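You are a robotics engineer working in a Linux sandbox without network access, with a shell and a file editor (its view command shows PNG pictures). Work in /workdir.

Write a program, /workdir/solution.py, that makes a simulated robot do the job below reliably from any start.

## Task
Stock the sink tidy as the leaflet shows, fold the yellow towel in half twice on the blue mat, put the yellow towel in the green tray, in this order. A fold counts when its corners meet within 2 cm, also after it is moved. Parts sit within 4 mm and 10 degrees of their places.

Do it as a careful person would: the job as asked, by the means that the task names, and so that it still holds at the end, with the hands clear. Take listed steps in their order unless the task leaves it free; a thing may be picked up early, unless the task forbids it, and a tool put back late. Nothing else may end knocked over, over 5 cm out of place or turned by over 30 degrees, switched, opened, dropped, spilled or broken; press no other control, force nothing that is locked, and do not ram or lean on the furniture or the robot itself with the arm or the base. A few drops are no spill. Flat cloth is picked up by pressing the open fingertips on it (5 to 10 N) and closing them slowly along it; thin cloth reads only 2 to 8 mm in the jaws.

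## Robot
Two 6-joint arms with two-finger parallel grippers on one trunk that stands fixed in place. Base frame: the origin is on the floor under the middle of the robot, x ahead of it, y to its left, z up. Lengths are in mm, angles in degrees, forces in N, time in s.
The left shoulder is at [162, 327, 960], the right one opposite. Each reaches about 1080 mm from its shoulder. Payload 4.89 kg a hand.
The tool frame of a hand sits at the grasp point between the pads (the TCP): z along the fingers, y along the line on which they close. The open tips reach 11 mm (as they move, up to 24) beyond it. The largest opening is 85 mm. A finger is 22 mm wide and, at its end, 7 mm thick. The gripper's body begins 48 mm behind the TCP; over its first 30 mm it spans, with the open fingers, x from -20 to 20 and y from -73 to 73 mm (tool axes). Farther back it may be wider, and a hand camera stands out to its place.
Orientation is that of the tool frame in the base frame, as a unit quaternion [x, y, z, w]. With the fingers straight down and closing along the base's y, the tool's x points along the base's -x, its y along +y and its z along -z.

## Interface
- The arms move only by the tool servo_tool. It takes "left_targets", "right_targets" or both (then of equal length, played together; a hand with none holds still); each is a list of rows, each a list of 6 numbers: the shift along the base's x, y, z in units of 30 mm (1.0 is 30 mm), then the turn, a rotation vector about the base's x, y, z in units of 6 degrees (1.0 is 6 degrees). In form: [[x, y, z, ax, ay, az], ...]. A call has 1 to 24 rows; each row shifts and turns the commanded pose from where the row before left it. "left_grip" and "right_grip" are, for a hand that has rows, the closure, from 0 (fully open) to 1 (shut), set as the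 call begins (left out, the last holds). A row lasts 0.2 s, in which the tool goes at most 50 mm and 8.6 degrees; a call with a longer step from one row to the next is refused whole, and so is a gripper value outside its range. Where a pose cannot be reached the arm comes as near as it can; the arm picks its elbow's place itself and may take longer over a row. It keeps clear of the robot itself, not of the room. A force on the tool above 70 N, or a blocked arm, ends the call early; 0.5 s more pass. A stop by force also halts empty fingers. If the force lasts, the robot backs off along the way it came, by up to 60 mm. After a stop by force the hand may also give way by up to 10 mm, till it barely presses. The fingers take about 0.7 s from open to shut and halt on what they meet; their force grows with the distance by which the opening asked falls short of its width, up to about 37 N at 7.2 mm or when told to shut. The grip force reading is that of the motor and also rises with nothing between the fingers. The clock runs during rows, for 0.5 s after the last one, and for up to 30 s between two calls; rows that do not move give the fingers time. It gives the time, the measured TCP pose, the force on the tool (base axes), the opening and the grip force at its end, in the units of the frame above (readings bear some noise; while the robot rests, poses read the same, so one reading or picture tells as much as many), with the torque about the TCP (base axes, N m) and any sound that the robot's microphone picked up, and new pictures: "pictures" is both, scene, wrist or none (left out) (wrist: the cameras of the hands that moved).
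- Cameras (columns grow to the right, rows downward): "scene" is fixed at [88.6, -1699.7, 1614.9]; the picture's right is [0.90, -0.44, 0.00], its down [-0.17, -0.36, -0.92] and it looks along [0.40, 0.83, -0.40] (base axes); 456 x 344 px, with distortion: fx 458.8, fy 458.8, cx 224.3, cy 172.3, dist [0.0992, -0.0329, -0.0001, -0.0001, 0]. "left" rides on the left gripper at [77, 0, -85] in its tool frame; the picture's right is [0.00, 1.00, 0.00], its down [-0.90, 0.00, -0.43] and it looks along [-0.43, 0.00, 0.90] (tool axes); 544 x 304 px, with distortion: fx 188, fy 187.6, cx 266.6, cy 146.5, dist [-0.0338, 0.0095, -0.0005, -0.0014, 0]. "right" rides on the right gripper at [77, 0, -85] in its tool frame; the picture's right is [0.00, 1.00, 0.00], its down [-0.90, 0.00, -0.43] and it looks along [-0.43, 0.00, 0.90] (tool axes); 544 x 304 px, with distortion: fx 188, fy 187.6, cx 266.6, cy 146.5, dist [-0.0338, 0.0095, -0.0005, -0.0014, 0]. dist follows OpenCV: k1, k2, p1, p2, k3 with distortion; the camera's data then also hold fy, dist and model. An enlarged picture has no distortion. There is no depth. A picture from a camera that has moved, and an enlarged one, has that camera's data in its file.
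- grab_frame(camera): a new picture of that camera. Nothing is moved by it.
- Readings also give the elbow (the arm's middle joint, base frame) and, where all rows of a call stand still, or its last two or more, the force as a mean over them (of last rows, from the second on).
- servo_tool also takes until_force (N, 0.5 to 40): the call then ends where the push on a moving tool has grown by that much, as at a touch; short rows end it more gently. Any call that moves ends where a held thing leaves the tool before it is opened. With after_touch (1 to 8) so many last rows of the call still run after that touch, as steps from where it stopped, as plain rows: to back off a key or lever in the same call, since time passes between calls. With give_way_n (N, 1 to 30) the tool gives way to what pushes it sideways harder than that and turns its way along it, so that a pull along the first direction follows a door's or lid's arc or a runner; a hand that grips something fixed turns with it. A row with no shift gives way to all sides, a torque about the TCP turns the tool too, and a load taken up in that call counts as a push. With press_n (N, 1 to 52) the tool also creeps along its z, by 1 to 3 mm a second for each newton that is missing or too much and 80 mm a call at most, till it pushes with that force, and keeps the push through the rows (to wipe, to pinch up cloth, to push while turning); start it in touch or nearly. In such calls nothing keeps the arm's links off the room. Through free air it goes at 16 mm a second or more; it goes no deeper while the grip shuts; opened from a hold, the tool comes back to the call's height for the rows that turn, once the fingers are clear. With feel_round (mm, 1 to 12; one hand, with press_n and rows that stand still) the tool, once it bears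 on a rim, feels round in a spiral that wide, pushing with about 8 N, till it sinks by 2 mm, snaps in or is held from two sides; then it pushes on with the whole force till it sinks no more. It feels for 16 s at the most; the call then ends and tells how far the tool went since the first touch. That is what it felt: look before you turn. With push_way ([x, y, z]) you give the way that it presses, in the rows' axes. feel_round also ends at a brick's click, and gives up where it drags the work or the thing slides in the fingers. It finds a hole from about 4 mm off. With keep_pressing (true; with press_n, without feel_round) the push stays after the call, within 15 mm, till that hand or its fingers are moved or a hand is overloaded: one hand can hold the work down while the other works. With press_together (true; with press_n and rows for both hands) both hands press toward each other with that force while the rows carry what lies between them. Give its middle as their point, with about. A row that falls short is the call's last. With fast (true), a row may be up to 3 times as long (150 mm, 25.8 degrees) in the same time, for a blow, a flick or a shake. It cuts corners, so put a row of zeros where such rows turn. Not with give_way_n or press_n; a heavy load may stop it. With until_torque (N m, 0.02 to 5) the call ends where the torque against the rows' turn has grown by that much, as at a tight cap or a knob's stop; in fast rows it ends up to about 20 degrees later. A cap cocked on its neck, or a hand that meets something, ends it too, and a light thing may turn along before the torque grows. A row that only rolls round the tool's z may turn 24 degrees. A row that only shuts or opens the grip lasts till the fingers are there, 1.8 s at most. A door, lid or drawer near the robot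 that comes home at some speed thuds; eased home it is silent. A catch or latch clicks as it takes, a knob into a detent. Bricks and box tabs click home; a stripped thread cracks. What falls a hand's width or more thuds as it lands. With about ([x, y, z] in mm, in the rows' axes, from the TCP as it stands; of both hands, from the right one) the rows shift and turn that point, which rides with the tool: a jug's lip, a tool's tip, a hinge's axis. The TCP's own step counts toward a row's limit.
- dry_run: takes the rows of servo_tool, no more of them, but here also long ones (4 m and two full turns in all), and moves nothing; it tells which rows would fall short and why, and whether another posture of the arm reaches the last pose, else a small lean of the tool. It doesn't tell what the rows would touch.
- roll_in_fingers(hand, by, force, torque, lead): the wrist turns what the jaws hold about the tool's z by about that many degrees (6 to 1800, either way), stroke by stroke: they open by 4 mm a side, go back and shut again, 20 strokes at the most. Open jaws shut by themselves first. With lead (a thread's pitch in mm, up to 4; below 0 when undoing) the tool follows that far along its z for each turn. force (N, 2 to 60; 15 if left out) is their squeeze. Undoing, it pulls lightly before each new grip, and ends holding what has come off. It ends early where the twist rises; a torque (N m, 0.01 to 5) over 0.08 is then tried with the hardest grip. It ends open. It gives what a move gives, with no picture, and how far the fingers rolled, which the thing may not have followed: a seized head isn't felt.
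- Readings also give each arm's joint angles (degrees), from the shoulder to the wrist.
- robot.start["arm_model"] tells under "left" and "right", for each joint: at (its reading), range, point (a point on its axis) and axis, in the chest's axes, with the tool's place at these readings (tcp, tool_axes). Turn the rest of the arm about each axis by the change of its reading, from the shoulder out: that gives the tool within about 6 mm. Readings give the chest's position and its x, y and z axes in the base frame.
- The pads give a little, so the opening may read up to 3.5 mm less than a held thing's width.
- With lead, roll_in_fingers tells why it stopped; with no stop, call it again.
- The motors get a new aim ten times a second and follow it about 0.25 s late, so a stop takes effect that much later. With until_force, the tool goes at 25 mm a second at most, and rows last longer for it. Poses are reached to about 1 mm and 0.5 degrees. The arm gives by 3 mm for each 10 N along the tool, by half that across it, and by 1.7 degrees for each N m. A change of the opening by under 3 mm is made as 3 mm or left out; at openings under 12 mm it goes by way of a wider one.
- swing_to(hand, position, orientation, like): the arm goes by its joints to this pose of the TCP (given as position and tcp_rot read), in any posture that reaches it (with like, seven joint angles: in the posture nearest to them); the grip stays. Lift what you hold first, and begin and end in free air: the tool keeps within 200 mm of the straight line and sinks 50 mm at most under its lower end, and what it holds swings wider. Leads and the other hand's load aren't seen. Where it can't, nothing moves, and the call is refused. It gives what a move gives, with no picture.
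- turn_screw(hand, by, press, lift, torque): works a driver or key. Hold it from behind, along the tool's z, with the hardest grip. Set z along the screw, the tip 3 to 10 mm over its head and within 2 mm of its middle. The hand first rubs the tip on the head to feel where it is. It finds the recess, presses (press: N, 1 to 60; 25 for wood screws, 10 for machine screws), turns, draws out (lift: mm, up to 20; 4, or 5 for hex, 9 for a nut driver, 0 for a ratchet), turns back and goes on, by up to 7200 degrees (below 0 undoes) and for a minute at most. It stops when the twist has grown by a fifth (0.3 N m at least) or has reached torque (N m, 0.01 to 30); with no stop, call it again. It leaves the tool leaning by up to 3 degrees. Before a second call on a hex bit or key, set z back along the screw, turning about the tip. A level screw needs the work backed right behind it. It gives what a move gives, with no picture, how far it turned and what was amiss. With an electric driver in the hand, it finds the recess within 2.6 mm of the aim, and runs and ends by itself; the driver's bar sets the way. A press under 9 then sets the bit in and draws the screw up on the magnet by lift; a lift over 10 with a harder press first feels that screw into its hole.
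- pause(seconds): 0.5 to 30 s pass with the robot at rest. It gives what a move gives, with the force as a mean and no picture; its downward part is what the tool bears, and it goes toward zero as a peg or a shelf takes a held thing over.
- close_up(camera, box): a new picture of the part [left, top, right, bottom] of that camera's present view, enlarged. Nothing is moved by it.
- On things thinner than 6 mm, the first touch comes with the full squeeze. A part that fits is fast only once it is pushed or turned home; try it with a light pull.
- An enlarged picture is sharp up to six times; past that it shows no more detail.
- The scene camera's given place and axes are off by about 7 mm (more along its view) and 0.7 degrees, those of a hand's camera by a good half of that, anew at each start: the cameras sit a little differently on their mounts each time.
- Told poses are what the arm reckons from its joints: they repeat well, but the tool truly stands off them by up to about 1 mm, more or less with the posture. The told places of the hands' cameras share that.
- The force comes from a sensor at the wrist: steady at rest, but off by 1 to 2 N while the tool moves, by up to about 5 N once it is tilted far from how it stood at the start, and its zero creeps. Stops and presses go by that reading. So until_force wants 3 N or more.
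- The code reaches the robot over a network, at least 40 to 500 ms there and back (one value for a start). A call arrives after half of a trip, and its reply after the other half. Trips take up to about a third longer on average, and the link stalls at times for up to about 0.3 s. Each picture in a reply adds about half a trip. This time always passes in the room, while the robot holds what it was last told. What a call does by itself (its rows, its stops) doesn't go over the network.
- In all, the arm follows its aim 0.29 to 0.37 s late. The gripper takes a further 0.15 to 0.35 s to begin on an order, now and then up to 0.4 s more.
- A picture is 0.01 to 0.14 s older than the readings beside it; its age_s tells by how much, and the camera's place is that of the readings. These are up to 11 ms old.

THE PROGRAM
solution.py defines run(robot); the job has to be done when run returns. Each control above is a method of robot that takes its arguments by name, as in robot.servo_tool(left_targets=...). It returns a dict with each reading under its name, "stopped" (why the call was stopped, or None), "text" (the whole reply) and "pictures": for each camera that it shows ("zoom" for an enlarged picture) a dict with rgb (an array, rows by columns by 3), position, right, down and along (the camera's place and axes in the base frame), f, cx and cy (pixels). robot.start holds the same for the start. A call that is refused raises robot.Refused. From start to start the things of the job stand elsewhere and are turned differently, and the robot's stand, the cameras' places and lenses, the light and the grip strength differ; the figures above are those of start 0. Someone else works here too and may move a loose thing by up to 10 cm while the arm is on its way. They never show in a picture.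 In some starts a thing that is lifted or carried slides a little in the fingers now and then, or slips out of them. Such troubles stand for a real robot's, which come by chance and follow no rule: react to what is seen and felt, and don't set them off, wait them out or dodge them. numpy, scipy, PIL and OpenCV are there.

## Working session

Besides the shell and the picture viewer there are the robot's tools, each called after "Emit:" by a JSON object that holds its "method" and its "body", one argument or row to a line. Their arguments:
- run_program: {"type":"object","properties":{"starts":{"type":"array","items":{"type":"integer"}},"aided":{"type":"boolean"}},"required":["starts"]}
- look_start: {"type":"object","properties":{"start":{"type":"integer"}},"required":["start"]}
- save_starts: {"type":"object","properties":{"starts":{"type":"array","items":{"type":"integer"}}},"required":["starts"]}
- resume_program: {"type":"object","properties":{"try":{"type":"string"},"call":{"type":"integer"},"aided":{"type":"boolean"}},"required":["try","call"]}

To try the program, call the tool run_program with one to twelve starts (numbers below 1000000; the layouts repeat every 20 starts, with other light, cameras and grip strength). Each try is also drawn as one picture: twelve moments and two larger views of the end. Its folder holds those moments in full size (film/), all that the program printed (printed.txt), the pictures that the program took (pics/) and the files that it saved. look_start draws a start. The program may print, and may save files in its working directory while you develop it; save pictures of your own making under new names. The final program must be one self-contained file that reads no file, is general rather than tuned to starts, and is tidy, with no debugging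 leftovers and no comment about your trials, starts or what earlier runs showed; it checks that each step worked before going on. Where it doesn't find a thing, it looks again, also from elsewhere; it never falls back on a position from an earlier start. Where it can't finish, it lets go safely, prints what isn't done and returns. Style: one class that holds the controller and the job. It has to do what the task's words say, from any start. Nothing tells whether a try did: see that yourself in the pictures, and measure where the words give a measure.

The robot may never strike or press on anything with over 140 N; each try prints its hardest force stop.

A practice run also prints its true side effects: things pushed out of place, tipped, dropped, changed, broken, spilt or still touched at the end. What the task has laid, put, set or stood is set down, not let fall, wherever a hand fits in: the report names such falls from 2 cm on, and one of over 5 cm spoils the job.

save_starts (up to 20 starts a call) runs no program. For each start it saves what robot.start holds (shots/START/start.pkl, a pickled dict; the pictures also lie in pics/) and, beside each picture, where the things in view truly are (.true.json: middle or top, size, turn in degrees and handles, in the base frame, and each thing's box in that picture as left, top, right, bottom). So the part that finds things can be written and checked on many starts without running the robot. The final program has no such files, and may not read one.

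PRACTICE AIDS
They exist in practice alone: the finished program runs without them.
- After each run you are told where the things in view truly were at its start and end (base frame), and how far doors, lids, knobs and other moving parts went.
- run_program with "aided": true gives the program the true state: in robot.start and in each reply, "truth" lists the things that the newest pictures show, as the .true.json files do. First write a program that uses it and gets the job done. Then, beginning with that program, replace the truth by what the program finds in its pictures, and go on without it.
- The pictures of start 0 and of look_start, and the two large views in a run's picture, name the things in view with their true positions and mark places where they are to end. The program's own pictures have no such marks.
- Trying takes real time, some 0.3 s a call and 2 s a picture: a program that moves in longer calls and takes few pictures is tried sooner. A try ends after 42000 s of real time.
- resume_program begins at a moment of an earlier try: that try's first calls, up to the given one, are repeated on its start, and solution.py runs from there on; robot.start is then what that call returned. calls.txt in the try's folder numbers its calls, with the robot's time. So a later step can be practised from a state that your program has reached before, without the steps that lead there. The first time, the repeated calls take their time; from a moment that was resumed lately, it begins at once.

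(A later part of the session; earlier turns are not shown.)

```bash
cd /workdir && cat src/motion.py && cat dev5.py && cat solution.py
```

```text
import numpy as np
from scipy.spatial.transform import Rotation as Rot

HANDS = ("left", "right")
SIDE = {"left": 1, "right": -1}
OTHER = {"left": "right", "right": "left"}
TABLE = 740.0
TIP = 24.0
DOWN = Rot.from_quat([0, 1, 0, 0])
STILL = [[0.0] * 6]
UP = np.array([0.0, 0.0, 1.0])


class Trouble(Exception):
    """A step did not go as planned."""


class Motion:
    # A pose is [x, y, z, yaw, lean x, lean y]: the place of the shut fingertips, the turn of the hand about
    # the vertical, and the angles by which the fingers point away from straight down.

    @staticmethod
    def heading(angle):
        return np.array([np.cos(np.radians(angle)), np.sin(np.radians(angle))])

    @staticmethod
    def bearing(v):
        return float(np.degrees(np.arctan2(v[1], v[0])))

    @staticmethod
    def unit(v):
        return np.asarray(v, float) / np.linalg.norm(v)

    @staticmethod
    def pose(xy, z, yaw=0.0, lean=(0.0, 0.0)):
        return np.array([xy[0], xy[1], z, yaw, lean[0], lean[1]], float)

    @staticmethod
    def rotation(q):
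        q = np.asarray(q)
        zero = np.zeros_like(q[..., 3])
        lean = Rot.from_rotvec(np.stack([q[..., 5], -q[..., 4], zero], -1), degrees=True)
        return lean * Rot.from_rotvec(np.stack([zero, zero, q[..., 3]], -1), degrees=True) * DOWN

    def where(self, hand):
        rot = Rot.from_quat(self.state[hand + "_tcp_rot"])
        z = rot.apply(UP)
        lean = z[:2] / max(1e-9, np.hypot(*z[:2])) * np.degrees(np.arccos(np.clip(-z[2], -1, 1)))
        yaw = (self.rotation([0, 0, 0, 0, *lean]) * DOWN.inv()).inv() * rot * DOWN.inv()
        joints = self.state[hand + "_joint angles"]
        rough = (joints[6] - joints[0]) * SIDE[hand]
        yaw = rough + (yaw.as_rotvec(degrees=True)[2] - rough + 180) % 360 - 180
        return np.r_[self.state[hand + "_position"] + TIP * z, yaw, lean]

    def arm(self, hand, poses, gap):
        """Balls (centres, radii) that cover the arm at each pose, and how far it is from full stretch."""
        poses = np.atleast_2d(poses)
        axes = self.rotation(poses).as_matrix()
        z, side = axes[:, :, 2], SIDE[hand]
        tcp = poses[:, :3] - TIP * z
        base = np.array([60.0, 420.0 * side, 960.0])
        wrist = tcp - 242 * z
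        reach = np.maximum(np.hypot(*(wrist - base)[:, :2].T), 140)
        turn = np.arctan2(*(wrist - base)[:, 1::-1].T) + side * np.arcsin(134 / reach)
        ahead = np.c_[np.cos(turn), np.sin(turn), 0 * turn]
        across = np.cross(UP, ahead)
        inward = -side * across
        link = np.cross(z, across)
        link /= np.linalg.norm(link, axis=1)[:, None]
        joint = wrist - 100 * link - 134 * inward
        span = np.linalg.norm(joint - base, axis=1)
        along = (joint - base) / span[:, None]
        short = np.clip(span, 60, 816)
        part = (425 ** 2 - 392 ** 2 + short ** 2) / (2 * short)
        elbow = base + along * part[:, None] + np.cross(along, across) * np.sqrt(np.maximum(425 ** 2 - part ** 2, 0))[:, None]
        half = gap / 2
        body = [(0, s * y, back, r) for s in (1, -1) for y, back, r in
                ((half + 5, 5, 12), (half + 9, -20, 14), (half * 0.55 + 28, -52, 21), (32, -80, 21))]
        body += [(0, 0, -85, 34), (0, 0, -120, 40), (0, 0, -160, 42), (0, 0, -200, 42), (0, 0, -242, 44),
                 (0, 0, -265, 42), (77, 0, -95, 27), (50, 0, -115, 22)]
        body = np.array(body, float)
        balls = [tcp[:, None] + np.einsum("nij,kj->nki", axes, body[:, :3])]
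        radii = list(body[:, 3])
        for start, end, count, radius in ((wrist - 120 * link, wrist - 40 * link, 3, 43),
                                          (joint - 15 * inward, joint + 90 * inward, 3, 43),
                                          (joint, elbow, 9, 44), (elbow, elbow + 140 * inward, 3, 62),
                                          (elbow + 138 * inward, base + 138 * inward, 7, 56)):
            balls.append(start[:, None] + (end - start)[:, None] * np.linspace(0, 1, count)[:, None])
            radii += [radius] * count
        twist = np.abs(poses[:, 3] - np.degrees(turn))
        return np.concatenate(balls, 1), np.array(radii), np.minimum(817 - span, 3 * (175 - twist))

    def room(self, hand, poses, gap):
        """The least distance, at each pose, of the arm from the room's things, and from the end of its reach."""
        balls, radii, slack = self.arm(hand, poses, gap)
        balls, radii = balls[:, :-10], radii[:-10]
        free = (balls[:, :, 2] - radii - TABLE)[:, [2, 3, *range(6, len(radii))]].min(1)
        return np.minimum(free, (self.distance(balls) - radii).min(1)), slack

    def distance(self, points):
        """How far points are from the things on the table."""
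        least = np.full(points.shape[:-1], 999.0)
        for centre, angle, size, top in self.blocks.values():
            c, s = self.heading(angle)
            d = points[..., :2] - centre
            out = np.stack([np.abs(d @ [c, s]) - size[0] / 2, np.abs(d @ [-s, c]) - size[1] / 2, points[..., 2] - top], -1)
            least = np.minimum(least, np.linalg.norm(np.maximum(out, 0), axis=-1) + np.minimum(out.max(-1), 0))
        return least

    def apart(self, left, right, gap):
        """The least distance between the arms for each pair of poses."""
        a, radii, _ = self.arm("left", left, gap)
        b = self.arm("right", right, gap)[0]
        square = (a * a).sum(-1)[:, :, None] + (b * b).sum(-1)[:, None] - 2 * a @ b.transpose(0, 2, 1)
        return (np.sqrt(np.maximum(square, 0)) - radii[:, None] - radii).min((1, 2))

    def servo(self, **order):
        reply = self.robot.servo_tool(**order)
        self.state.update(reply)
        return reply

    def spread(self, ways, step, turn=8.2):
        """The poses, row by row, that lead the hands through their waypoints together."""
        rows = {hand: [self.where(hand)] for hand in ways}
        for goals in zip(*ways.values()):
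            count = 1.0
            for hand, goal in zip(ways, goals):
                fine = np.linspace(rows[hand][-1], goal, 9)
                rots = self.rotation(fine)
                shifts = np.linalg.norm(np.diff(fine[:, :3] - TIP * rots.apply(UP), axis=0), axis=1)
                angles = np.degrees((rots[1:] * rots[:-1].inv()).magnitude())
                count = max(count, 8 * shifts.max() / step, 8 * angles.max() / turn)
            count = int(np.ceil(count))
            for hand, goal in zip(ways, goals):
                rows[hand] += list(np.linspace(rows[hand][-1], goal, count + 1)[1:])
        return {hand: np.array(poses) for hand, poses in rows.items()}

    def move(self, ways, step=46, gap=None, rest=0, **options):
        """Leads each hand through its waypoints. Returns why the move was stopped, or None."""
        rows = {}
        for hand, poses in self.spread(ways, step).items():
            rots = self.rotation(poses)
            shifts = np.diff(poses[:, :3] - TIP * rots.apply(UP), axis=0) / 30
            turns = (rots[1:] * rots[:-1].inv()).as_rotvec(degrees=True) / 6
            rows[hand] = np.c_[shifts, turns].tolist() + STILL * rest
        total = len(rows[hand])
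        size = int(np.ceil(total / np.ceil(total / 24)))
        for first in range(0, total, size):
            order = {hand + "_targets": rows[hand][first:first + size] for hand in ways}
            if gap is not None:
                order.update({hand + "_grip": max(0.0, 1 - gap / 85) for hand in ways})
            stopped = self.servo(**order, **options)["stopped"]
            if stopped:
                return stopped
        if max(np.linalg.norm((self.where(hand) - ways[hand][-1])[:3]) for hand in ways) > 15:
            return "fell short"
        return None

    def fit(self, wishes, gap=0.0):
        """For {hand: (pose, way to lean)}: the poses with the least added lean that are in reach and clear."""
        amounts = np.arange(-36.0, 64, 4)
        options, costs = {}, {}
        for hand in HANDS:
            if hand not in wishes:
                options[hand], costs[hand] = self.where(hand)[None], np.zeros(1)
                continue
            q, way = wishes[hand]
            if way is None:
                way = self.unit(q[:2] - [60, 420 * SIDE[hand]])
            poses = q + np.outer(amounts, [0, 0, 0, 0, *way])
            free, slack = self.room(hand, poses, gap)
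            cost = np.abs(amounts) + 4 * np.maximum(0, 22 - slack) + 4 * np.maximum(0, 14 - free)
            best = np.argsort(cost)[:12]
            options[hand], costs[hand] = poses[best], cost[best]
        i, j = np.indices((len(costs["left"]), len(costs["right"]))).reshape(2, -1)
        apart = self.apart(options["left"][i], options["right"][j], gap)
        k = np.argmin(costs["left"][i] + costs["right"][j] + 4 * np.maximum(0, 20 - apart))
        chosen = {"left": options["left"][i[k]], "right": options["right"][j[k]]}
        return {hand: chosen[hand] for hand in wishes}

    def follow(self, wishes, **options):
        """Moves through a list of wishes as fit takes them."""
        steps = [self.fit(wish, options.get("gap") or 0.0) for wish in wishes]
        return self.move({hand: [step[hand] for step in steps] for hand in steps[0]}, **options)

    def travel(self, hand, goal, gap, least=0.0):
        """Takes an empty hand up, over the things on the table and down to a pose."""
        now = self.where(hand)
        top = max(now[2], goal[2], least)
        for z in top + np.arange(0, 260, 20):
            over = [np.r_[q[:2], z, q[3:]] for q in np.linspace(now, goal, 5)]
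            if self.room(hand, np.linspace(over[0], over[-1], 20), gap)[0].min() > 12:
                break
        over = [q if self.arm(hand, q, gap)[2][0] > 8 else self.fit({hand: (q, None)}, gap)[hand] for q in over]
        if np.abs(np.diff(np.array(over)[:, 4:], 2, axis=0)).max() < 1e-6:
            over = over[::4]
        way = [q for q, before in zip(over + [goal], [now] + over) if np.abs(q - before).max() > 1] or [goal]
        self.must(self.move({hand: way}, gap=gap, rest=1))

    @staticmethod
    def must(stopped):
        if stopped:
            raise Trouble("a move ended early: " + stopped)

    def park(self, hand):
        """Takes an empty hand out of the way."""
        self.travel(hand, self.pose((430, 470 * SIDE[hand]), 1090), self.state[hand + "_finger_gap"])

    def jaws(self, hands, gap, rows=1):
        order = {hand + "_targets": STILL * rows for hand in hands}
        self.servo(**order, **{hand + "_grip": max(0.0, 1 - gap / 85) for hand in hands})
"""logging harness: uses truth only for printing"""
import sys; sys.path[:0]=['/workdir','/workdir/src']
from tidy import *
import pickle,traceback
I=lambda a: np.round(a).astype(int).tolist()
R1=lambda a: np.round(a,1).tolist()
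NM=dict(zip(PARTS,('small dish soap bottle','wooden palm brush','black sink stopper','blue scouring block','pink soap bar')))
class Spy:
    def __init__(s,robot,job): s.r=robot; s.job=job; s.start=robot.start; s.Refused=robot.Refused
    def __getattr__(s,k):
        def f(**a):
            r=getattr(s.r,k)(**a); s.job.calls+=1
            for t in r.get('truth') or []: s.job.T[t['name']]=t
            if r.get('truth') is not None and r.get('pictures'): s.job.truth=r['truth']
            if k=='servo_tool' and (r['stopped'] or 'feel_round' in a or 'sound' in r['text'] or 'reach' in r['text']):
                s.job.say('   !',r['t'],(r['stopped'] or '')[:70],[l[:200] for l in r['text'].split('\n') if not l.startswith(('left_','right_','t:','chest','left joints','right joints','stopped'))][:4])
            return r
        return f
class Log:
    def setup(s,robot):
        s.calls=0; s.T={}; s.k=0; s.truth=None; s.log=open('log.txt','w'); s.robot=Spy(robot,s); s.state=dict(robot.start); s.blocks={}; s.parts={}; s.mounts={h:(np.zeros(4),-1) for h in HANDS}; s.gains={h:np.ones(3,np.float32) for h in HANDS}
    def say(s,*a): print(*a,file=s.log,flush=True)
    def look(s,hand,points=None,raw=False):
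        p=super().look(hand,points,raw); s.k+=1; who=sys._getframe(1).f_code.co_name
        if who=='close_look': who=sys._getframe(2).f_code.co_name
        name=f'{s.k:03d}_{who}{hand[0]}'; p['name']=name
        pickle.dump({'pic':p,'state':{k:v for k,v in s.state.items() if k not in('pictures','arm_model')},'truth':s.truth,'me':{k:v for k,v in vars(s).items() if k in('back','aside','origin','blocks','tidy','parts','spot','gains')}},open(name+'.pkl','wb'))
        s.say(' pic',name,'call',s.calls); return p
    def move(s,ways,step=46,gap=None,**k):
        P=s.spread(ways,step); n=len(next(iter(P.values()))); g=gap if gap is not None else 30
        w=[(h[0],I([x.min() for x in s.room(h,P[h],g)])) for h in P]; ap=s.apart(*[P[h] if h in P else np.repeat(s.where(h)[None],n,0) for h in HANDS],g).min()
        r=super().move(ways,step,gap,**k); e=R1([np.linalg.norm((s.where(h)-ways[h][-1])[:3]) for h in ways])
        s.say('  mv',sys._getframe(1).f_code.co_name,s.state['t'],{h[0]:I(ways[h][-1]) for h in ways},w,'ap',round(ap),'err',e,'gap',[s.state[h+'_finger_gap'] for h in HANDS],(r or '')[:40])
        return r
    def err(s,name,place,add=0):
        t=s.T.get(name)
        if t is None or place is None: return place if place is None else I(place)
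        d=place[:2]-t['centre'][:2]; a=s.heading(s.T['white sink tidy']['yaw']+90) if 'white sink tidy' in s.T else np.array([1,0])
        return R1([d@a,d@[-a[1],a[0]],(place[2]-t['yaw']-90+90)%180-90])
    def find_part(s,picture,name,near,reach,foot=FOOT):
        r=super().find_part(picture,name,near,reach,foot); s.say('   part',name,s.err(NM[name],r),'score',round(float(s.sc),2),round(float(s.ct),2)); return r
    def find_tidy(s,*a):
        r=super().find_tidy(*a); s.say('   tidy',s.err('white sink tidy',r),'score',round(float(s.sc),2),round(float(s.ct),2)); return r
    def search(s,*a):
        r=super().search(*a); s.sc=r[1]; return r
    def survey(s):
        super().survey(); s.say('survey back',np.round(s.back,3),'origin',I(s.origin),{k:(I(v[0]),round(v[1]),I(v[2])) for k,v in s.blocks.items() if isinstance(k,str)},'')
    def take(s,name,hand):
        r=super().take(name,hand); s.say('TOOK',name,r,s.state[hand+'_finger_gap'],s.state[hand+'_grasp_force']); return r
    def seated(s,name,hand):
        r=super().seated(name,hand); t=s.T.get(NM[name]); w=s.T.get('white sink tidy')
        if t and w:
            a=s.heading(w['yaw']+90); d=np.array(t['centre'][:2])-w['centre'][:2]; s.say('SEATED',name,r,R1([d@a-PARTS[name][5],d@[-a[1],a[0]]]),t['foot_top_z'],t['tilt'],'t',s.state['t'])
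        return r
    def snap(s,*a):
        r=super().snap(*a); s.ct=r[1]; return r
    def calibrate(s,hand):
        super().calibrate(hand); s.say('   mount',hand,R1(s.mounts[hand][0]),round(float(s.mounts[hand][1]),2),round(float(s.ct),2))
import sys; sys.path.insert(0,'/workdir')
from dev5 import *
class Job(Log,Motion,Sight,Tidy): pass
def run(robot):
    j=Job(); j.setup(robot)
    try: j.survey(); j.stock_tidy()
    except Exception: j.say(traceback.format_exc()); print(traceback.format_exc()[-300:])
```

```bash
cd /workdir && cat src/sight.py
```

```text
import cv2
from motion import *

# Colours as the hand cameras show them; several for one name cover shade and glare.
COLOURS = {
    "mat": [(105, 122, 130), (110, 140, 165), (62, 72, 72), (200, 220, 232)],
    "brown": [(108, 63, 43), (48, 27, 19), (165, 100, 72)],
    "white": [(165, 146, 122), (95, 85, 72), (235, 228, 212), (190, 184, 175)],
    "wood": [(180, 128, 74), (120, 82, 46), (240, 190, 125)],
    "yellow": [(185, 145, 28), (110, 82, 10), (250, 222, 75)],
    "green": [(58, 115, 52), (28, 52, 18), (100, 150, 95)],
    "moss": [(56, 79, 59), (32, 46, 35), (100, 125, 100)],
    "blue": [(50, 75, 115), (28, 36, 55)],
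    "pink": [(240, 150, 128), (165, 92, 78), (254, 195, 172)],
    "black": [(34, 30, 28), (58, 56, 56)],
}
# The parts in the leaflet's order: colours, the ratio of width to length if it is a block, the profile
# (height, radius or half length), the height of the fingertips and the width in the grip, and its socket's
# place along the tidy and rim height.
PARTS = {
    "bottle": (("green", "white"), None, [(2, 22), (38, 22), (68, 22), (86, 22), (104, 11), (120, 11), (120, 3), (128, 3)], 62, 44, 109.6, 37),
    "brush": (("wood",), None, [(0, 24.5), (22, 24.5), (23.5, 26), (30, 25), (33, 11), (43, 13), (49, 16.5), (61, 16)], 36, 33, 46.3, 21),
    "stopper": (("black",), None, [(1, 15.5), (10, 18), (10, 7), (32, 7)], 18, 14, -12.1, 21),
    "block": (("moss", "blue"), 2 / 3, [(0, 24), (41, 24)], 19, 48, -64.0, 22),
    "soap": (("pink",), 1 / 2, [(2, 23.5), (38, 23.5)], 19, 48, -115.0, 22),
}
FOOT = TABLE + 4


class Sight:
    @staticmethod
    def project(picture, points):
        """The pixels at which a picture shows points."""
        seen = (np.asarray(points, float) - picture["position"]) @ np.c_[picture["right"], picture["down"], picture["along"]]
        depth = np.maximum(seen[..., 2], 1.0)
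        x, y = seen[..., 0] / depth, seen[..., 1] / depth
        if picture.get("dist") is not None:
            k1, k2, p1, p2, k3 = picture["dist"]
            r2 = np.minimum(x * x + y * y, 4.0)
            gain = 1 + r2 * (k1 + r2 * (k2 + r2 * k3))
            x, y = x * gain + 2 * p1 * x * y + p2 * (r2 + 2 * x * x), y * gain + p1 * (r2 + 2 * y * y) + 2 * p2 * x * y
        return np.stack([picture["f"] * x + picture["cx"], picture.get("fy", picture["f"]) * y + picture["cy"]], -1)

    @staticmethod
    def sample(image, pixels, border=cv2.BORDER_CONSTANT):
        """An image's values at an array (rows, columns, 2) of pixels."""
        return cv2.remap(image, np.clip(pixels, -9999, 9999).astype(np.float32), None, cv2.INTER_LINEAR, borderMode=border)

    @staticmethod
    def lines(*strokes, pitch=2.0):
        """Points along strokes (lists of corners), and the stroke's direction at each."""
        points, ways = [], []
        for stroke in strokes:
            stroke = np.asarray(stroke, float)
            for a, b in zip(stroke, stroke[1:]):
                length = max(np.linalg.norm(b - a), 1e-6)
                count = max(1, round(length / pitch))
                points += list(a + np.outer((np.arange(count) + 0.5) / count, b - a))
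                ways += [(b - a) / length] * count
        return np.array(points), np.array(ways)

    @staticmethod
    def placed(points, places):
        """A thing's own points in the base frame, for each of its places [x, y, yaw]."""
        places = np.atleast_2d(places)
        c, s = np.cos(np.radians(places[:, 2:3])), np.sin(np.radians(places[:, 2:3]))
        x, y, z = np.asarray(points, float).T
        return np.stack([places[:, :1] + c * x - s * y, places[:, 1:2] + s * x + c * y, 0 * c + z], -1)

    def contrast(self, picture, outline, put, tries, blur):
        """How well an outline (points, directions) lies on a picture's edges, seen with a blur of so many mm.
        put(points, tries) places the points for each row of parameters."""
        points, ways = outline
        pixels = self.project(picture, put(points, tries))
        middle = tries[[len(tries) // 2]]
        along = self.project(picture, put(points + ways, middle))[0] - self.project(picture, put(points, middle))[0]
        lengths = np.maximum(np.linalg.norm(along, axis=1), 1e-6)
        reach = max(1.0, blur * np.median(lengths))
        normals = reach * along[:, ::-1] * [1, -1] / lengths[:, None]
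        soft = cv2.GaussianBlur(np.log(picture["rgb"].astype(np.float32) + 12), (0, 0), max(0.8, reach / 2))
        a, b = (self.sample(soft, pixels + side * normals, cv2.BORDER_REPLICATE) for side in (1, -1))
        return ((np.sqrt(np.linalg.norm(a - b, axis=-1) + 0.03) - 0.33) * self.sample(picture["clear"], pixels)).mean(1)

    def snap(self, picture, outline, put, start, spans):
        """The parameters within about `spans` of `start` that lay an outline best on the edges, and its contrast."""
        steps = [np.linspace(-span, span, 7) if span else [0.0] for span in spans]
        grid = np.stack(np.meshgrid(*steps), -1).reshape(-1, len(spans))
        best = np.array(start, float)
        for shrink in 0.5 ** np.arange(int(np.log2(spans[0] / 0.2)) + 1):
            tries = best + grid * shrink
            scores = self.contrast(picture, outline, put, tries, spans[0] * shrink / 4)
            best = tries[np.argmax(scores)]
        return best, scores.max()

    def calibrate(self, hand):
        """Finds how the camera sits off its given place by where it shows the pads of the open fingers."""
        rot, tcp = self.tool(hand)
        inner = self.state[hand + "_finger_gap"] / 2 + 0.2
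        strokes = []
        for y, thick in ((inner, 6.15), (-inner, -6.15)):
            strokes += [[(-11.35, y, -22), (-11.35, y, 4)], [(-5, y, 10.8), (5, y, 10.8)],
                        [(11.35, y + thick, -22), (11.35, y + thick, 4)]]
            strokes += [[(10, y + 0.25 * thick, 8.15), (10, y + 0.85 * thick, 8.15)]] * 5
        outline = self.lines(*strokes, pitch=1.0)
        picture = self.look(hand, rot.apply([(15, 58, 20), (15, -58, 20), (0, 0, -45)]) + tcp, raw=True)

        def put(points, tries):
            seen = rot.apply(points) + tcp - picture["position"] - rot.apply(tries[:, :3])[:, None]
            return picture["position"] + seen - np.radians(tries[:, 3, None, None]) * np.cross(picture["along"], seen)

        rough, _ = self.snap(picture, outline, put, np.zeros(4), (11, 11, 11, 0))
        fit = self.snap(picture, outline, put, rough, (2, 2, 2, 1))
        self.mounts[hand] = max(self.mounts[hand], fit, key=lambda mount: mount[1])

    def tool(self, hand):
        return Rot.from_quat(self.state[hand + "_tcp_rot"]), np.array(self.state[hand + "_position"])

    def look(self, hand, points=None, raw=False):
        """A picture of that hand's camera, enlarged to show the points, with the camera's true place."""
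        rot, tcp = self.tool(hand)
        if points is None:
            picture = self.robot.grab_frame(camera=hand)["pictures"][hand]
        else:
            lens = self.robot.start["pictures"][hand]
            then = Rot.from_quat(self.robot.start[hand + "_tcp_rot"]) * rot.inv()
            pixels = self.project(lens, then.apply(np.asarray(points) - tcp) + self.robot.start[hand + "_position"])
            limit = lens["rgb"].shape[1::-1]
            low = np.clip(pixels.min(0) - 4, 0, np.subtract(limit, 30))
            high = np.clip(pixels.max(0) + 4, low + 30, limit)
            picture = self.robot.close_up(camera=hand, box=[int(v) for v in (*low, *high)])["pictures"]["zoom"]
        mount = np.zeros(4) if raw else self.mounts[hand][0]
        roll = Rot.from_rotvec(np.multiply(picture["along"], mount[3]), degrees=True)
        picture = dict(picture, position=picture["position"] + rot.apply(mount[:3]), hand=hand,
                       right=roll.apply(picture["right"]), down=roll.apply(picture["down"]),
                       clear=np.ones(picture["rgb"].shape[:2], np.float32))
        half = self.state[hand + "_finger_gap"] / 2
        tip = TIP + 1 - 13 * (half / 42.5) ** 2
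        finger = [(12, half - 1, half + 8, tip), (14, half - 1, half + 19, tip - 12), (22, half - 1, half + 45, -45)]
        for side, levels in () if raw else ((1, finger), (-1, finger), (1, [(25, -85, 85, -38), (25, -85, 85, -65)])):
            corners = [(i * x, side * y, z) for x, *ys, z in levels for y in ys for i in (1, -1)]
            hull = cv2.convexHull(self.project(picture, rot.apply(corners) + tcp).astype(np.int32))
            cv2.fillConvexPoly(picture["clear"], hull, 0.0)
        return picture

    @staticmethod
    def shares(rgb):
        """For each colour's name, how surely each pixel has it."""
        def features(colour):
            level = np.log(np.asarray(colour, np.float32) + 10)
            return np.stack([1.5 * (level[..., 0] - level[..., 1]), level[..., 2] - level[..., 1], 0.25 * level.mean(-1)], -1)

        seen = features(cv2.GaussianBlur(rgb, (0, 0), 0.8))
        off = np.array([np.min([((seen - features(c)) ** 2).sum(-1) for c in shades], 0) for shades in COLOURS.values()])
        weights = np.exp(-(off - off.min(0)) / 0.008)
        return dict(zip(COLOURS, (weights / weights.sum(0)).astype(np.float32)))

    def tint(self, picture, names):
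        if "shares" not in picture:
            picture["shares"] = self.shares(picture["rgb"] * self.gains[picture["hand"]])
        return picture["clear"] * sum(picture["shares"][name] for name in names)

    def balance(self, picture):
        """Takes a camera's colour cast from how it shows the mat."""
        mat = picture["rgb"][self.tint(picture, ["mat"]) > 0.8]
        if len(mat) > 5000:
            gains = COLOURS["mat"][0] / np.median(mat, 0)
            self.gains[picture["hand"]] = (gains / gains.mean()).astype(np.float32)
            del picture["shares"]

    @staticmethod
    def ring(z, radius, ratio=None, middle=0.0):
        """The corners of a level circle, or of a rectangle that lies across the x axis."""
        if ratio:
            return np.array([(middle + i * ratio * radius, j * radius, z) for i, j in ((1, 1), (1, -1), (-1, -1), (-1, 1), (1, 1))])
        angles = np.linspace(0, 2 * np.pi, 25)
        return np.c_[middle + radius * np.cos(angles), radius * np.sin(angles), z + 0 * angles]

    def search(self, picture, colours, inside, outside, near, reach, turns, least=1.0):
        """The place [x, y, yaw] on the mat about `near` where points `inside` show the colours and those `outside`
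        don't. The share `least` of them should be in view."""
        layers = np.dstack([cv2.GaussianBlur(self.tint(picture, colours), (0, 0), 1.5), picture["clear"]])
        steps = np.arange(-reach, reach + 1, 4.0)
        best, score = None, -np.inf
        for turn in turns:
            tries = near + np.stack(np.meshgrid(steps, steps, [turn]), -1).reshape(-1, 3)
            a, b = (self.sample(layers, self.project(picture, self.placed(points, tries))).mean(1) for points in (inside, outside))
            scores = a[:, 0] / np.maximum(a[:, 1], least) - b[:, 0] / np.maximum(b[:, 1], 0.2)
            scores[np.abs((tries[:, :2] - self.origin) @ self.back - 205) > 215] = -1
            if scores.max() > score:
                best, score = tries[np.argmax(scores)], scores.max()
        return best, score

    def part_outline(self, name, place, eye, foot):
        """Those edges of a part that are seen from `eye`, in the part's own frame."""
        ratio, profile = PARTS[name][1:3]
        eye = Rot.from_euler("z", -place[2], degrees=True).apply(eye - [*place[:2], 0])
        strokes = [self.ring(foot + z, r, ratio) for z, r in profile]
        if ratio:
            strokes += list(np.stack(strokes, 1)[:4])
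        else:
            across = self.unit([eye[1], -eye[0], 0])
            strokes += [[side * r * across + [0, 0, foot + z] for z, r in profile] for side in (1, -1)]
        points, ways = self.lines(*strokes, pitch=2.5)
        rays = points + np.linspace(0.004, 0.6, 120)[:, None, None] * (eye - points)
        x, y, z = np.abs(rays).transpose(2, 0, 1)
        out = np.maximum(x / ratio, y) if ratio else np.hypot(x, y)
        seen = (out > np.interp(z - foot, *np.transpose(profile), right=-1) - 0.3).all(0)
        return points[seen], ways[seen]

    def find_part(self, picture, name, near, reach, foot=FOOT):
        """The place [x, y, yaw] of an upright part, or None."""
        colours, ratio, profile = PARTS[name][:3]
        wide = max(r for _, r in profile)
        top = max(z for z, r in profile if r == wide)
        levels = (12, 78) if name == "bottle" else (top,)
        inside = np.vstack([self.ring(foot + z, wide * k, ratio)[:-1:1 if ratio else 3] for z in levels for k in (0.5, 0.85)])
        outside = self.lines(*[self.ring(foot + z, wide + 9, ratio) for z in levels], pitch=9)[0][::1 if ratio else 2]
        turns = np.arange(-80, 91, 10) if ratio and reach > 20 else [0]
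        place, score = self.search(picture, colours[:1], inside, outside, near, reach, turns)
        if score < (0.3 if name == "bottle" else 0.45):
            return None
        for span in (8, 2):
            outline = self.part_outline(name, place, picture["position"], foot)
            place, _ = self.snap(picture, outline, self.placed, place, (span, span, 1.5 * span if ratio else 0))
        return place

    def find_tidy(self, picture, near, reach, turns):
        """The place [x, y, yaw] of the tidy, with its x towards the bottle's socket, or None."""
        inside = np.array([(x, y, FOOT + 5) for x in np.linspace(-132, 132, 12) for y in (-28, 28)])
        outside = self.lines(self.ring(FOOT + 5, 42, 3.55), pitch=24)[0]
        place, score = self.search(picture, ("white",), inside, outside, near, reach, turns, 0.3 if reach < 20 else 0.8)
        if score < 0.3:
            return None
        strokes = [self.ring(FOOT + 5, 34, 141 / 34)]
        for _, ratio, profile, _, _, middle, rim in PARTS.values():
            wide = max(r for _, r in profile)
            for extra in (1.6, 4.1):
                strokes.append(self.ring(FOOT + rim, wide + extra, ratio and (wide * ratio + extra) / (wide + extra), middle))
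        outline = self.lines(*strokes, pitch=4)
        along, across, turn = (a.reshape(-1, 1) for a in np.meshgrid(np.arange(-110, 111, 2), np.arange(-6, 7, 2), [-1.5, 0, 1.5]))
        shifts = np.c_[along * self.heading(place[2]) + across * self.heading(place[2] + 90), turn]
        fits = []
        for flip in (0, 180) if len(turns) > 20 else (0,):
            tries = place + shifts + [0, 0, flip]
            rough = tries[np.argmax(self.contrast(picture, outline, self.placed, tries, 1.2))]
            fits.append(self.snap(picture, outline, self.placed, rough, (3, 3, 1.5)))
        return max(fits, key=lambda fit: fit[1])[0]

    def view(self, hand, spot, height, yaw, gap=85.0):
        """Points a hand's camera at a spot on the table, with the fingertips about so high above it."""
        leans = np.arange(-24.0, 60, 4)[:, None] * self.unit(np.subtract(spot[:2], [60, 420 * SIDE[hand]]))
        poses = np.c_[np.tile([*spot[:2], TABLE + height, yaw], (len(leans), 1)), leans]
        rots = self.rotation(poses)
        eye, ray = rots.apply([77, 0, -109]), rots.apply([-0.26, 0, 0.97])
        poses[:, :2] -= eye[:, :2] + ray[:, :2] * ((height + eye[:, 2]) / np.maximum(-ray[:, 2], 0.3))[:, None]
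        free, slack = self.room(hand, poses, gap)
        other = np.tile(self.where(OTHER[hand]), (len(poses), 1))
        apart = self.apart(*((poses, other) if hand == "left" else (other, poses)), gap)
        cost = np.degrees(np.arccos(-ray[:, 2])) + np.linalg.norm(leans, axis=1)
        cost += 4 * np.maximum(0, 20 - np.min([free, slack, apart], 0))
        self.travel(hand, poses[np.argmin(cost)], gap)

    def survey(self):
        """Looks over the table from high up and maps its colours. Finds the mat and the two trays on it."""
        cell, corner = 4.0, np.array([100.0, -1100.0])
        grid = np.dstack([*np.meshgrid(np.arange(330) * cell + corner[0], np.arange(520) * cell + corner[1]),
                          np.full((520, 330), TABLE)])
        names = (["mat"], ["green", "moss"], ["brown", "pink"])
        total, weight = np.zeros((*grid.shape[:2], len(names) + 1)), np.zeros((*grid.shape[:2], 1))
        self.move({hand: [np.r_[self.where(hand)[:2], 1120, self.where(hand)[3:]]] for hand in HANDS}, gap=85)
        for count, (x, y, lean) in enumerate(((530, -50, -10), (660, -50, 18), (640, 200, 10), (640, -300, 10))):
            self.move({hand: [self.pose((x, y + 250 * SIDE[hand]), 1130, 0, (lean, 0))] for hand in HANDS}, rest=1)
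            for hand in HANDS:
                if count == 0:
                    self.calibrate(hand)
                picture = self.look(hand)
                self.balance(picture)
                layers = np.dstack([self.tint(picture, colours) for colours in names] + [picture["rgb"].mean(-1, np.float32)])
                pixels = self.project(picture, grid)
                share = (self.sample(picture["clear"], pixels) / np.linalg.norm((grid - picture["position"]) / 500, axis=-1) ** 4)[..., None]
                total += share * self.sample(layers, pixels)
                weight += share
            mat, green, brown, light = np.moveaxis(total / np.maximum(weight, 1e-9), -1, 0)
            box = self.patch(mat > 0.5, grid, 1500, join=True)
            if count == 0 or box is None:
                continue
            middle, angle, (long, wide) = box
            along, across = self.heading(angle), self.heading(angle + 90)
            u, v = (grid[..., :2] - middle) @ along, (grid[..., :2] - middle) @ across
            on_mat = (np.abs(u) < long / 2 + 10) & (np.abs(v) < wide / 2 + 10)
            trays = [self.patch(cv2.dilate(colour * on_mat, np.ones((2, 2))) > 0.5, grid, 500) for colour in (green, brown)]
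            if all(trays):
                break
        else:
            raise Trouble("the mat with its two trays was not found")
        beyond = [light[(np.abs(u) < long / 2) & (np.abs(side * v - wide / 2 - 130) < 80) & (weight[..., 0] > 0)] for side in (1, -1)]
        side = middle @ across if abs(middle @ across) > 400 else np.median(beyond[0]) - np.median(beyond[1])
        self.back = across * np.sign(side)
        self.aside = np.array([-self.back[1], self.back[0]])
        self.origin = middle - self.back * wide / 2
        for k, (depth, height) in enumerate(((425, 60), (450, 120), (480, 190), (510, 270))):
            self.blocks[k] = (self.origin + self.back * (depth + 150), self.bearing(self.back), (300, 1200), TABLE + height)
        self.blocks["green tray"] = (*trays[0], TABLE + 28)
        self.blocks["brown tray"] = (*trays[1], TABLE + 12)

    @staticmethod
    def patch(mask, grid, least, join=False):
        """The rectangle (middle, direction, size) round a map's largest patch, or round all that are large."""
        mask = cv2.morphologyEx(mask.astype(np.uint8), cv2.MORPH_OPEN, np.ones((3, 3)))
        _, labels, stats, _ = cv2.connectedComponentsWithStats(mask)
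        areas = np.r_[0, stats[1:, cv2.CC_STAT_AREA]]
        if areas.max() < least:
            return None
        chosen = areas >= (areas.max() / 20 if join else areas.max())
        middle, size, angle = cv2.minAreaRect(grid[chosen[labels]][:, :2].astype(np.float32))
        return np.array(middle), angle + 90 * (size[1] > size[0]), (max(size), min(size))
```

```bash
cd /workdir && cat src/tidy.py
```

```text
from sight import *


class Tidy:
    def socket(self, name):
        return np.r_[self.tidy[:2] + PARTS[name][5] * self.heading(self.tidy[2]), self.tidy[2]]

    def note_part(self, name, place, foot=FOOT):
        ratio, profile = PARTS[name][1:3]
        wide = 2 * max(r for _, r in profile)
        self.parts[name] = place
        self.blocks[name] = (place[:2], place[2], (wide * (ratio or 0.9), wide * (1 if ratio else 0.9)), foot + profile[-1][0])

    def note_tidy(self, place):
        self.tidy = place
        self.blocks["tidy"] = (place[:2], place[2], (282, 64), FOOT + 22)
        self.blocks["tall socket"] = (self.socket("bottle")[:2], place[2], (50, 50), FOOT + 37)

    def overview(self, hand, stocked):
        """Finds the tidy and the parts that are not yet in it."""
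        middle, angle = self.blocks["brown tray"][:2]
        yaw = min((angle + 180 * k for k in range(-2, 3)), key=lambda a: abs(a - self.bearing(self.back)))
        for shift, height in ((0, 280), (-50, 350), (50, 350)):
            self.view(hand, middle + shift * self.heading(yaw), height, yaw)
            self.calibrate(hand)
            picture = self.look(hand, self.ring(FOOT, 230) + [*middle, 0])
            tidy = self.find_tidy(picture, np.r_[middle, yaw], 150, np.arange(-88, 90, 4))
            if tidy is None:
                continue
            self.note_tidy(tidy)
            places = {name: self.find_part(picture, name, np.r_[middle, tidy[2]], 250) for name in PARTS if name not in stocked}
            for name, place in places.items():
                if place is not None:
                    self.note_part(name, place)
            if all(place is not None for place in places.values()):
                return
        raise Trouble("the tidy or one of its parts was not found")

    def grip_pose(self, name, place, turn, pitch, foot=FOOT):
        yaw = place[2] + turn
        q = self.pose(place, foot + PARTS[name][3] + 10 + 5 * np.sin(np.radians(pitch)), yaw, pitch * self.heading(yaw))
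        q[:3] += 10 * self.rotation(q).apply(UP)
        return q

    def plan_grip(self, name, hands):
        """The hand, its turn against the part and its pitch that best reach both the part and its socket."""
        ratio, width = PARTS[name][1], PARTS[name][4]
        self.blocks.pop(name, None)
        place, socket = self.parts[name], self.socket(name)
        place[2] = socket[2] + ((place[2] - socket[2] + 90) % 180 - 90 if ratio else 0)
        plans = []
        for hand in hands:
            for turn in range(-360, 361, 180 if ratio else 30):
                for pitch in range(0, 37, 6):
                    poses = np.array([self.grip_pose(name, spot, turn, pitch, FOOT + rise)
                                      for spot, rises in ((place, (0, 75)), (socket, (5, 75))) for rise in rises])
                    free, slack = self.room(hand, poses, width + 14)
                    cost = pitch + 3 * max(0, 15 - slack.min()) + 3 * max(0, 6 - free.min()) + abs(poses[0, 3] - self.where(hand)[3]) / 12
                    plans.append((cost + 12 * (turn % 180 > 0), hand, turn, pitch))
        self.note_part(name, place)
        return min(plans)

    def see_tidy(self, picture):
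        """Sights the tidy anew where it was."""
        before = self.tidy
        place = self.find_tidy(picture, before, 8, [0])
        if place is None or np.linalg.norm((place - before)[:2]) > 6:
            raise Trouble("the tidy is no longer where it was")
        self.note_tidy(place)

    def close_look(self, hand, *places):
        return self.look(hand, np.vstack([self.ring(z, 55) + [*place[:2], 0] for place in places for z in (FOOT, FOOT + 60)]))

    def take(self, name, hand):
        """Grips a part. Returns the turn and the pitch of the hand."""
        _, _, profile, height, width, _, _ = PARTS[name]
        opening = width + 18
        for _ in range(4):
            _, _, turn, pitch = self.plan_grip(name, [hand])
            aim = self.parts[name]
            self.travel(hand, self.grip_pose(name, aim, turn, pitch, FOOT + profile[-1][0] - height + 14), opening)
            picture = self.close_look(hand, aim, self.socket(name))
            place = self.find_part(picture, name, aim, 12)
            if place is None:
                raise Trouble(f"the {name} is no longer where it was")
            self.note_part(name, place)
            self.see_tidy(picture)
            if np.linalg.norm((place - aim)[:2]) < 6:
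                break
        else:
            raise Trouble(f"the {name} could not be sighted")
        del self.blocks[name]
        goal = self.grip_pose(name, place, turn, pitch)
        self.move({hand: [np.r_[goal[:2], self.where(hand)[2] - 8, goal[3:]]]})
        self.must(self.move({hand: [goal]}, step=5, until_force=8))
        self.jaws([hand], width - 5)
        if abs(self.state[hand + "_finger_gap"] - width + 1) > 3.4 or self.state[hand + "_grasp_force"] < 8:
            raise Trouble(f"the {name} was not gripped")
        return turn, pitch

    def carry(self, name, hand, turn, pitch, start, end):
        """Carries a gripped part low over the other things, from one place to above another."""
        path = np.linspace(start[:2], end[:2], 20)
        under = self.ring(0, max(r for _, r in PARTS[name][2]) + 3) + np.c_[path, np.zeros(20)][:, None]
        high = FOOT + PARTS[name][6] + 12
        while self.distance(under + high * UP).min() < 10:
            high += 6
        self.must(self.move({hand: [self.grip_pose(name, spot, turn, pitch, high) for spot in (start, end)]}, step=25, rest=1))

    def lower(self, hand, goal):
        """Lowers a gripped part till it stands. Returns how far above its goal that is."""
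        if not self.move({hand: [goal + [0, 0, 22, 0, 0, 0]]}, step=8, until_force=5):
            self.move({hand: [goal - [0, 0, 2, 0, 0, 0]]}, step=3, until_force=5)
        return self.where(hand)[2] - goal[2]

    def leave(self, name, hand):
        _, _, profile, height, width, _, _ = PARTS[name]
        self.jaws([hand], width + 10)
        self.move({hand: [self.where(hand) + [0, 0, profile[-1][0] - height + 16, 0, 0, 0]]}, step=25, rest=1)

    def put(self, name, hand, turn, pitch):
        """Sets the gripped part into its socket, or back where it stood if that fails."""
        held, rim = self.state[hand + "_finger_gap"], PARTS[name][6] - 5
        self.carry(name, hand, turn, pitch, self.parts[name], self.socket(name))
        if self.state[hand + "_finger_gap"] < held - 3:
            raise Trouble(f"the {name} slipped out of the fingers")
        try:
            sighted = self.tidy
            self.see_tidy(self.close_look(hand, self.socket(name), self.tidy))
            if np.linalg.norm((self.tidy - sighted)[:2]) < 2.5:
                self.note_tidy(sighted)
            goal = self.grip_pose(name, self.socket(name), turn, pitch, FOOT + 5)
            self.move({hand: [np.r_[goal[:2], self.where(hand)[2], goal[3:]]]})
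            if self.lower(hand, goal) > rim - 6:
                self.servo(**{hand + "_targets": STILL * 3}, press_n=9, feel_round=5, push_way=[0, 0, -1])
                if self.where(hand)[2] - goal[2] > rim - 6:
                    raise Trouble(f"the {name} does not go into its socket")
        except Trouble:
            self.carry(name, hand, turn, pitch, self.socket(name), self.parts[name])
            self.lower(hand, self.grip_pose(name, self.parts[name], turn, pitch, TABLE))
            raise
        finally:
            self.leave(name, hand)

    def seated(self, name, hand):
        picture = self.close_look(hand, self.socket(name))
        place = self.find_part(picture, name, self.socket(name), 12, FOOT + 5)
        return place is not None and np.linalg.norm((place - self.socket(name))[:2]) < 4

    def stock_tidy(self):
        middle = self.blocks["brown tray"][0]
        hand = "left" if self.back[0] > 0.5 or self.back[1] < 0 else "right"
        self.park(OTHER[hand])
        self.overview(hand, [])
        stocked = []
        for name in PARTS:
            for attempt in range(4):
                try:
                    if attempt:
                        self.overview(hand, stocked)
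                    self.put(name, hand, *self.take(name, hand))
                    if self.seated(name, hand):
                        break
                except Trouble as trouble:
                    print(trouble)
                    self.jaws([hand], PARTS[name][4] + 18)
            else:
                raise Trouble(f"the {name} is not in the tidy")
            self.note_part(name, self.socket(name), FOOT + 5)
            stocked.append(name)
        self.park(hand)
```

```bash
cd /workdir && cat tmp/vt.py && cat tmp/t7.py && ls runs/024_start121 && cat runs/024_start121/log.txt | cut -c1-220 | head -80
```

```text
import sys; sys.path[:0]=['/workdir','/workdir/src']
from sight import *
import pickle,glob
np.set_printoptions(precision=1,suppress=True,linewidth=170)
L=pickle.load(open('/workdir/tmp/layouts.pkl','rb'))
class V(Motion,Sight):
    def snap(s,picture,outline,put,start,spans,**k):
        r=Sight.snap(s,picture,outline,put,start,spans,**k); s.drawn=s.project(picture,put(outline[0],np.array([r[0]]))[0]); return r
def load(f):
    d=pickle.load(open(f,'rb')); v=V(); v.state=d['state']; vars(v).update(d.get('me',{})); return v,d['pic'],d
def draw(p,px,sc=2,im=None):
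    if im is None: im=cv2.resize(p['rgb'][:,:,::-1],None,fx=sc,fy=sc,interpolation=cv2.INTER_CUBIC)
    for u in px: cv2.circle(im,tuple(np.round(((u+0.5)*sc-0.5)*8).astype(int).tolist()),4,(0,0,255),-1,cv2.LINE_AA,3)
    return im
def mont(ims,cols,out='/workdir/tmp/m.png'):
    H=max(i.shape[0] for i in ims);W=max(i.shape[1] for i in ims); M=np.zeros(((len(ims)+cols-1)//cols*H,cols*W,3),np.uint8)
    for k,i in enumerate(ims): M[k//cols*H:k//cols*H+i.shape[0],k%cols*W:k%cols*W+i.shape[1]]=i
    cv2.imwrite(out,M)
from vt import *
class W(V):
    def search(s,*a): r=V.search(s,*a); s.sc=round(float(r[1]),2); return r
for f in sorted(glob.glob('/workdir/runs/024_start121/01[0-79]*.pkl')):
    v,p,d=load(f); v.__class__=W; t=np.array([856,110,-1.]); r=v.find_tidy(p,t+[2,1,0.5],8,[0]); print(f[-16:],None if r is None else r-t,v.sc)
001_calibratel.pkl
002_surveyl.pkl
003_calibrater.pkl
004_surveyr.pkl
005_calibratel.pkl
006_surveyl.pkl
007_calibrater.pkl
008_surveyr.pkl
009_calibratel.pkl
010_overviewl.pkl
011_overviewl.pkl
012_takel.pkl
013_see_tidyl.pkl
014_takel.pkl
015_putl.pkl
016_see_tidyl.pkl
017_putl.pkl
018_seatedl.pkl
019_overviewl.pkl
020_overviewl.pkl
021_overviewl.pkl
022_takel.pkl
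023_takel.pkl
024_takel.pkl
025_see_tidyl.pkl
026_takel.pkl
027_see_tidyl.pkl
028_overviewl.pkl
029_overviewl.pkl
030_overviewl.pkl
031_takel.pkl
032_takel.pkl
033_takel.pkl
034_overviewl.pkl
035_overviewl.pkl
036_overviewl.pkl
037_takel.pkl
038_takel.pkl
039_takel.pkl
calls.txt
film
film.png
log.txt
pics
printed.txt
solution.py
  mv survey 1.4 {'l': [510, 233, 1120, 0, 0, 0], 'r': [523, -203, 1120, 0, 0, 0]} [('l', [329, 254]), ('r', [340, 237])] ap 292 err [np.float64(0.1), np.float64(0.6)] gap [85.0, 85.0] 
  mv survey 2.9 {'l': [530, 200, 1130, 0, -10, 0], 'r': [530, -300, 1130, 0, -10, 0]} [('l', [435, 184]), ('r', [434, 206])] ap 322 err [np.float64(0.2), np.float64(0.5)] gap [85.0, 85.0] 
 pic 001_calibratel call 3
 pic 002_surveyl call 4
 pic 003_calibrater call 5
 pic 004_surveyr call 6
  mv survey 6.7 {'l': [660, 200, 1130, 0, 18, 0], 'r': [660, -300, 1130, 0, 18, 0]} [('l', [441, 183]), ('r', [441, 206])] ap 385 err [np.float64(0.8), np.float64(0.7)] gap [85.0, 85.0] 
 pic 005_calibratel call 8
 pic 006_surveyl call 9
 pic 007_calibrater call 10
 pic 008_surveyr call 11
survey back [ 1.    -0.012] origin [621, -169] {'green tray': ([819, -468], 15, [297, 230]), 'brown tray': ([862, 158], 180, [332, 188])} {'left': [[-0.6, 1.0, -1.1, -0.2], [-12.0, -5.1, 12.0, -0.6]], 'right': [[1.2, -0.
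  mv travel 11.0 {'r': [430, -470, 1090, 0, 0, 0]} [('r', [370, 243])] ap 356 err [np.float64(0.3)] gap [85.0, 85.0] 
  mv travel 14.4 {'l': [902, 158, 975, 0, 8, -2]} [('l', [203, 30])] ap 386 err [np.float64(0.6)] gap [85.0, 85.0] 
 pic 009_calibratel call 14
 pic 010_overviewl call 15
   tidy [24.9, -2.1, -0.5] score 0.79
   part bottle [0.3, -0.9, -0.5] score 0.55
   part brush [0.1, -1.7, -0.5] score 0.98
   part stopper [-0.1, -0.6, -0.5] score 0.81
   part block [-0.4, -0.3, -0.8] score 0.36
   part soap None score 0.09
  mv travel 18.3 {'l': [972, 158, 975, 0, 19, -6]} [('l', [104, 29])] ap 437 err [np.float64(1.1)] gap [85.0, 85.0] 
 pic 011_overviewl call 17
   tidy [154.2, -5.0, -2.5] score 0.41
   part bottle [0.0, -0.3, -2.5] score 0.44
   part brush [0.2, -1.1, -2.5] score 0.99
   part stopper [135.1, -116.9, -2.5] score 0.36
   part block [330.1, 41.4, 81.1] score 0.22
   part soap [388.3, -67.3, 79.1] score 0.26
  mv travel 22.1 {'l': [988, 198, 888, -4, 18, -1]} [('l', [26, 13])] ap 441 err [np.float64(0.6)] gap [62.4, 85.0] 
 pic 012_takel call 19
   part bottle [0.2, 0.3, -2.5] score 0.59
   tidy [163.5, -16.5, -8.8] score 0.4
 pic 013_see_tidyl call 20
   tidy [162.9, -15.5, -7.6] score 0.45
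  mv travel 24.5 {'l': [988, 199, 888, -9, 18, -3]} [('l', [25, 35])] ap 446 err [np.float64(0.5)] gap [62.4, 85.0] 
 pic 014_takel call 22
   part bottle [0.1, 0.2, -7.6] score 0.59
   tidy [163.4, -17.5, -8.5] score 0.38
  mv take 25.9 {'l': [988, 199, 880, -9, 18, -3]} [('l', [86, 34])] ap 447 err [np.float64(0.8)] gap [62.4, 85.0] 
  mv take 29.6 {'l': [988, 199, 808, -9, 18, -3]} [('l', [42, 37])] ap 447 err [np.float64(0.4)] gap [62.4, 85.0] 
TOOK bottle (-180, 18) 42.1 17.4
  mv put 33.5 {'l': [914, 107, 881, -10, 18, -3]} [('l', [42, 37])] ap 425 err [np.float64(0.8)] gap [42.1, 85.0] 
 pic 015_putl call 27
   tidy [140.5, -1.5, -0.6] score 0.29
 pic 016_see_tidyl call 28
   tidy [91.2, -1.3, -0.4] score 0.6
  mv put 36.1 {'l': [841, 110, 857, -1, 18, 0]} [('l', [73, 79])] ap 416 err [np.float64(0.5)] gap [42.1, 85.0] 
 pic 017_putl call 30
   tidy [89.6, -1.1, -0.2] score 0.29
  mv put 37.4 {'l': [841, 110, 850, -1, 18, 0]} [('l', [75, 151])] ap 415 err [np.float64(0.7)] gap [42.1, 85.0] 
   ! 40.0 stopped in row 10 (left hand): the force on the tool changed by as much as was asked; the commanded pose now lies on the row's line, as far along as the tool got ["left joints allow a turn about the tool's z of
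  mv put 40.0 {'l': [841, 110, 811, -1, 18, 0]} [('l', [36, 152])] ap 416 err [np.float64(18.0)] gap [42.1, 85.0] stopped in row 10 (left hand): the force
  mv put 43.1 {'l': [841, 110, 911, -2, 18, 0]} [('l', [54, 137])] ap 414 err [np.float64(0.6)] gap [54.2, 85.0] 
 pic 018_seatedl call 35
   part bottle [11.4, -2.9, -7.2] score 0.52
SEATED bottle False [-129.6, -0.3] [765.0, 893.0] 0 t 43.1
  mv travel 45.2 {'l': [902, 158, 975, 0, 8, -2]} [('l', [122, 36])] ap 412 err [np.float64(0.5)] gap [85.0, 85.0] 
 pic 019_overviewl call 37
   tidy [-0.5, -1.6, -0.4] score 0.67
   part bottle [0.9, -4.2, -7.4] score 0.47
   part brush [0.2, -1.6, -0.4] score 0.99
   part stopper [-0.0, -0.6, -0.4] score 0.83
   part block [-0.3, -0.7, -0.8] score 0.36
   part soap None score 0.08
  mv travel 49.2 {'l': [972, 158, 975, 0, 19, -6]} [('l', [119, 29])] ap 437 err [np.float64(0.6)] gap [85.0, 85.0] 
 pic 020_overviewl call 39
   tidy [156.0, -2.8, -0.5] score 0.42
   part bottle None score 0.08
   part brush [0.1, -1.3, -0.5] score 1.0
   part stopper [139.2, -113.6, -0.5] score 0.47
   part block [332.1, 45.6, 62.7] score 0.25
   part soap None score 0.18
  mv travel 53.2 {'l': [832, 158, 975, 0, 0, 0]} [('l', [110, 28])] ap 430 err [np.float64(0.3)] gap [85.0, 85.0] 
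 pic 021_overviewl call 41
   tidy [-0.9, -2.4, -0.3] score 0.82
   part bottle [5.5, -4.6, -7.3] score 0.48
   part brush [-0.2, -2.1, -0.3] score 0.77
   part stopper [-0.5, -1.5, -0.3] score 0.74
```

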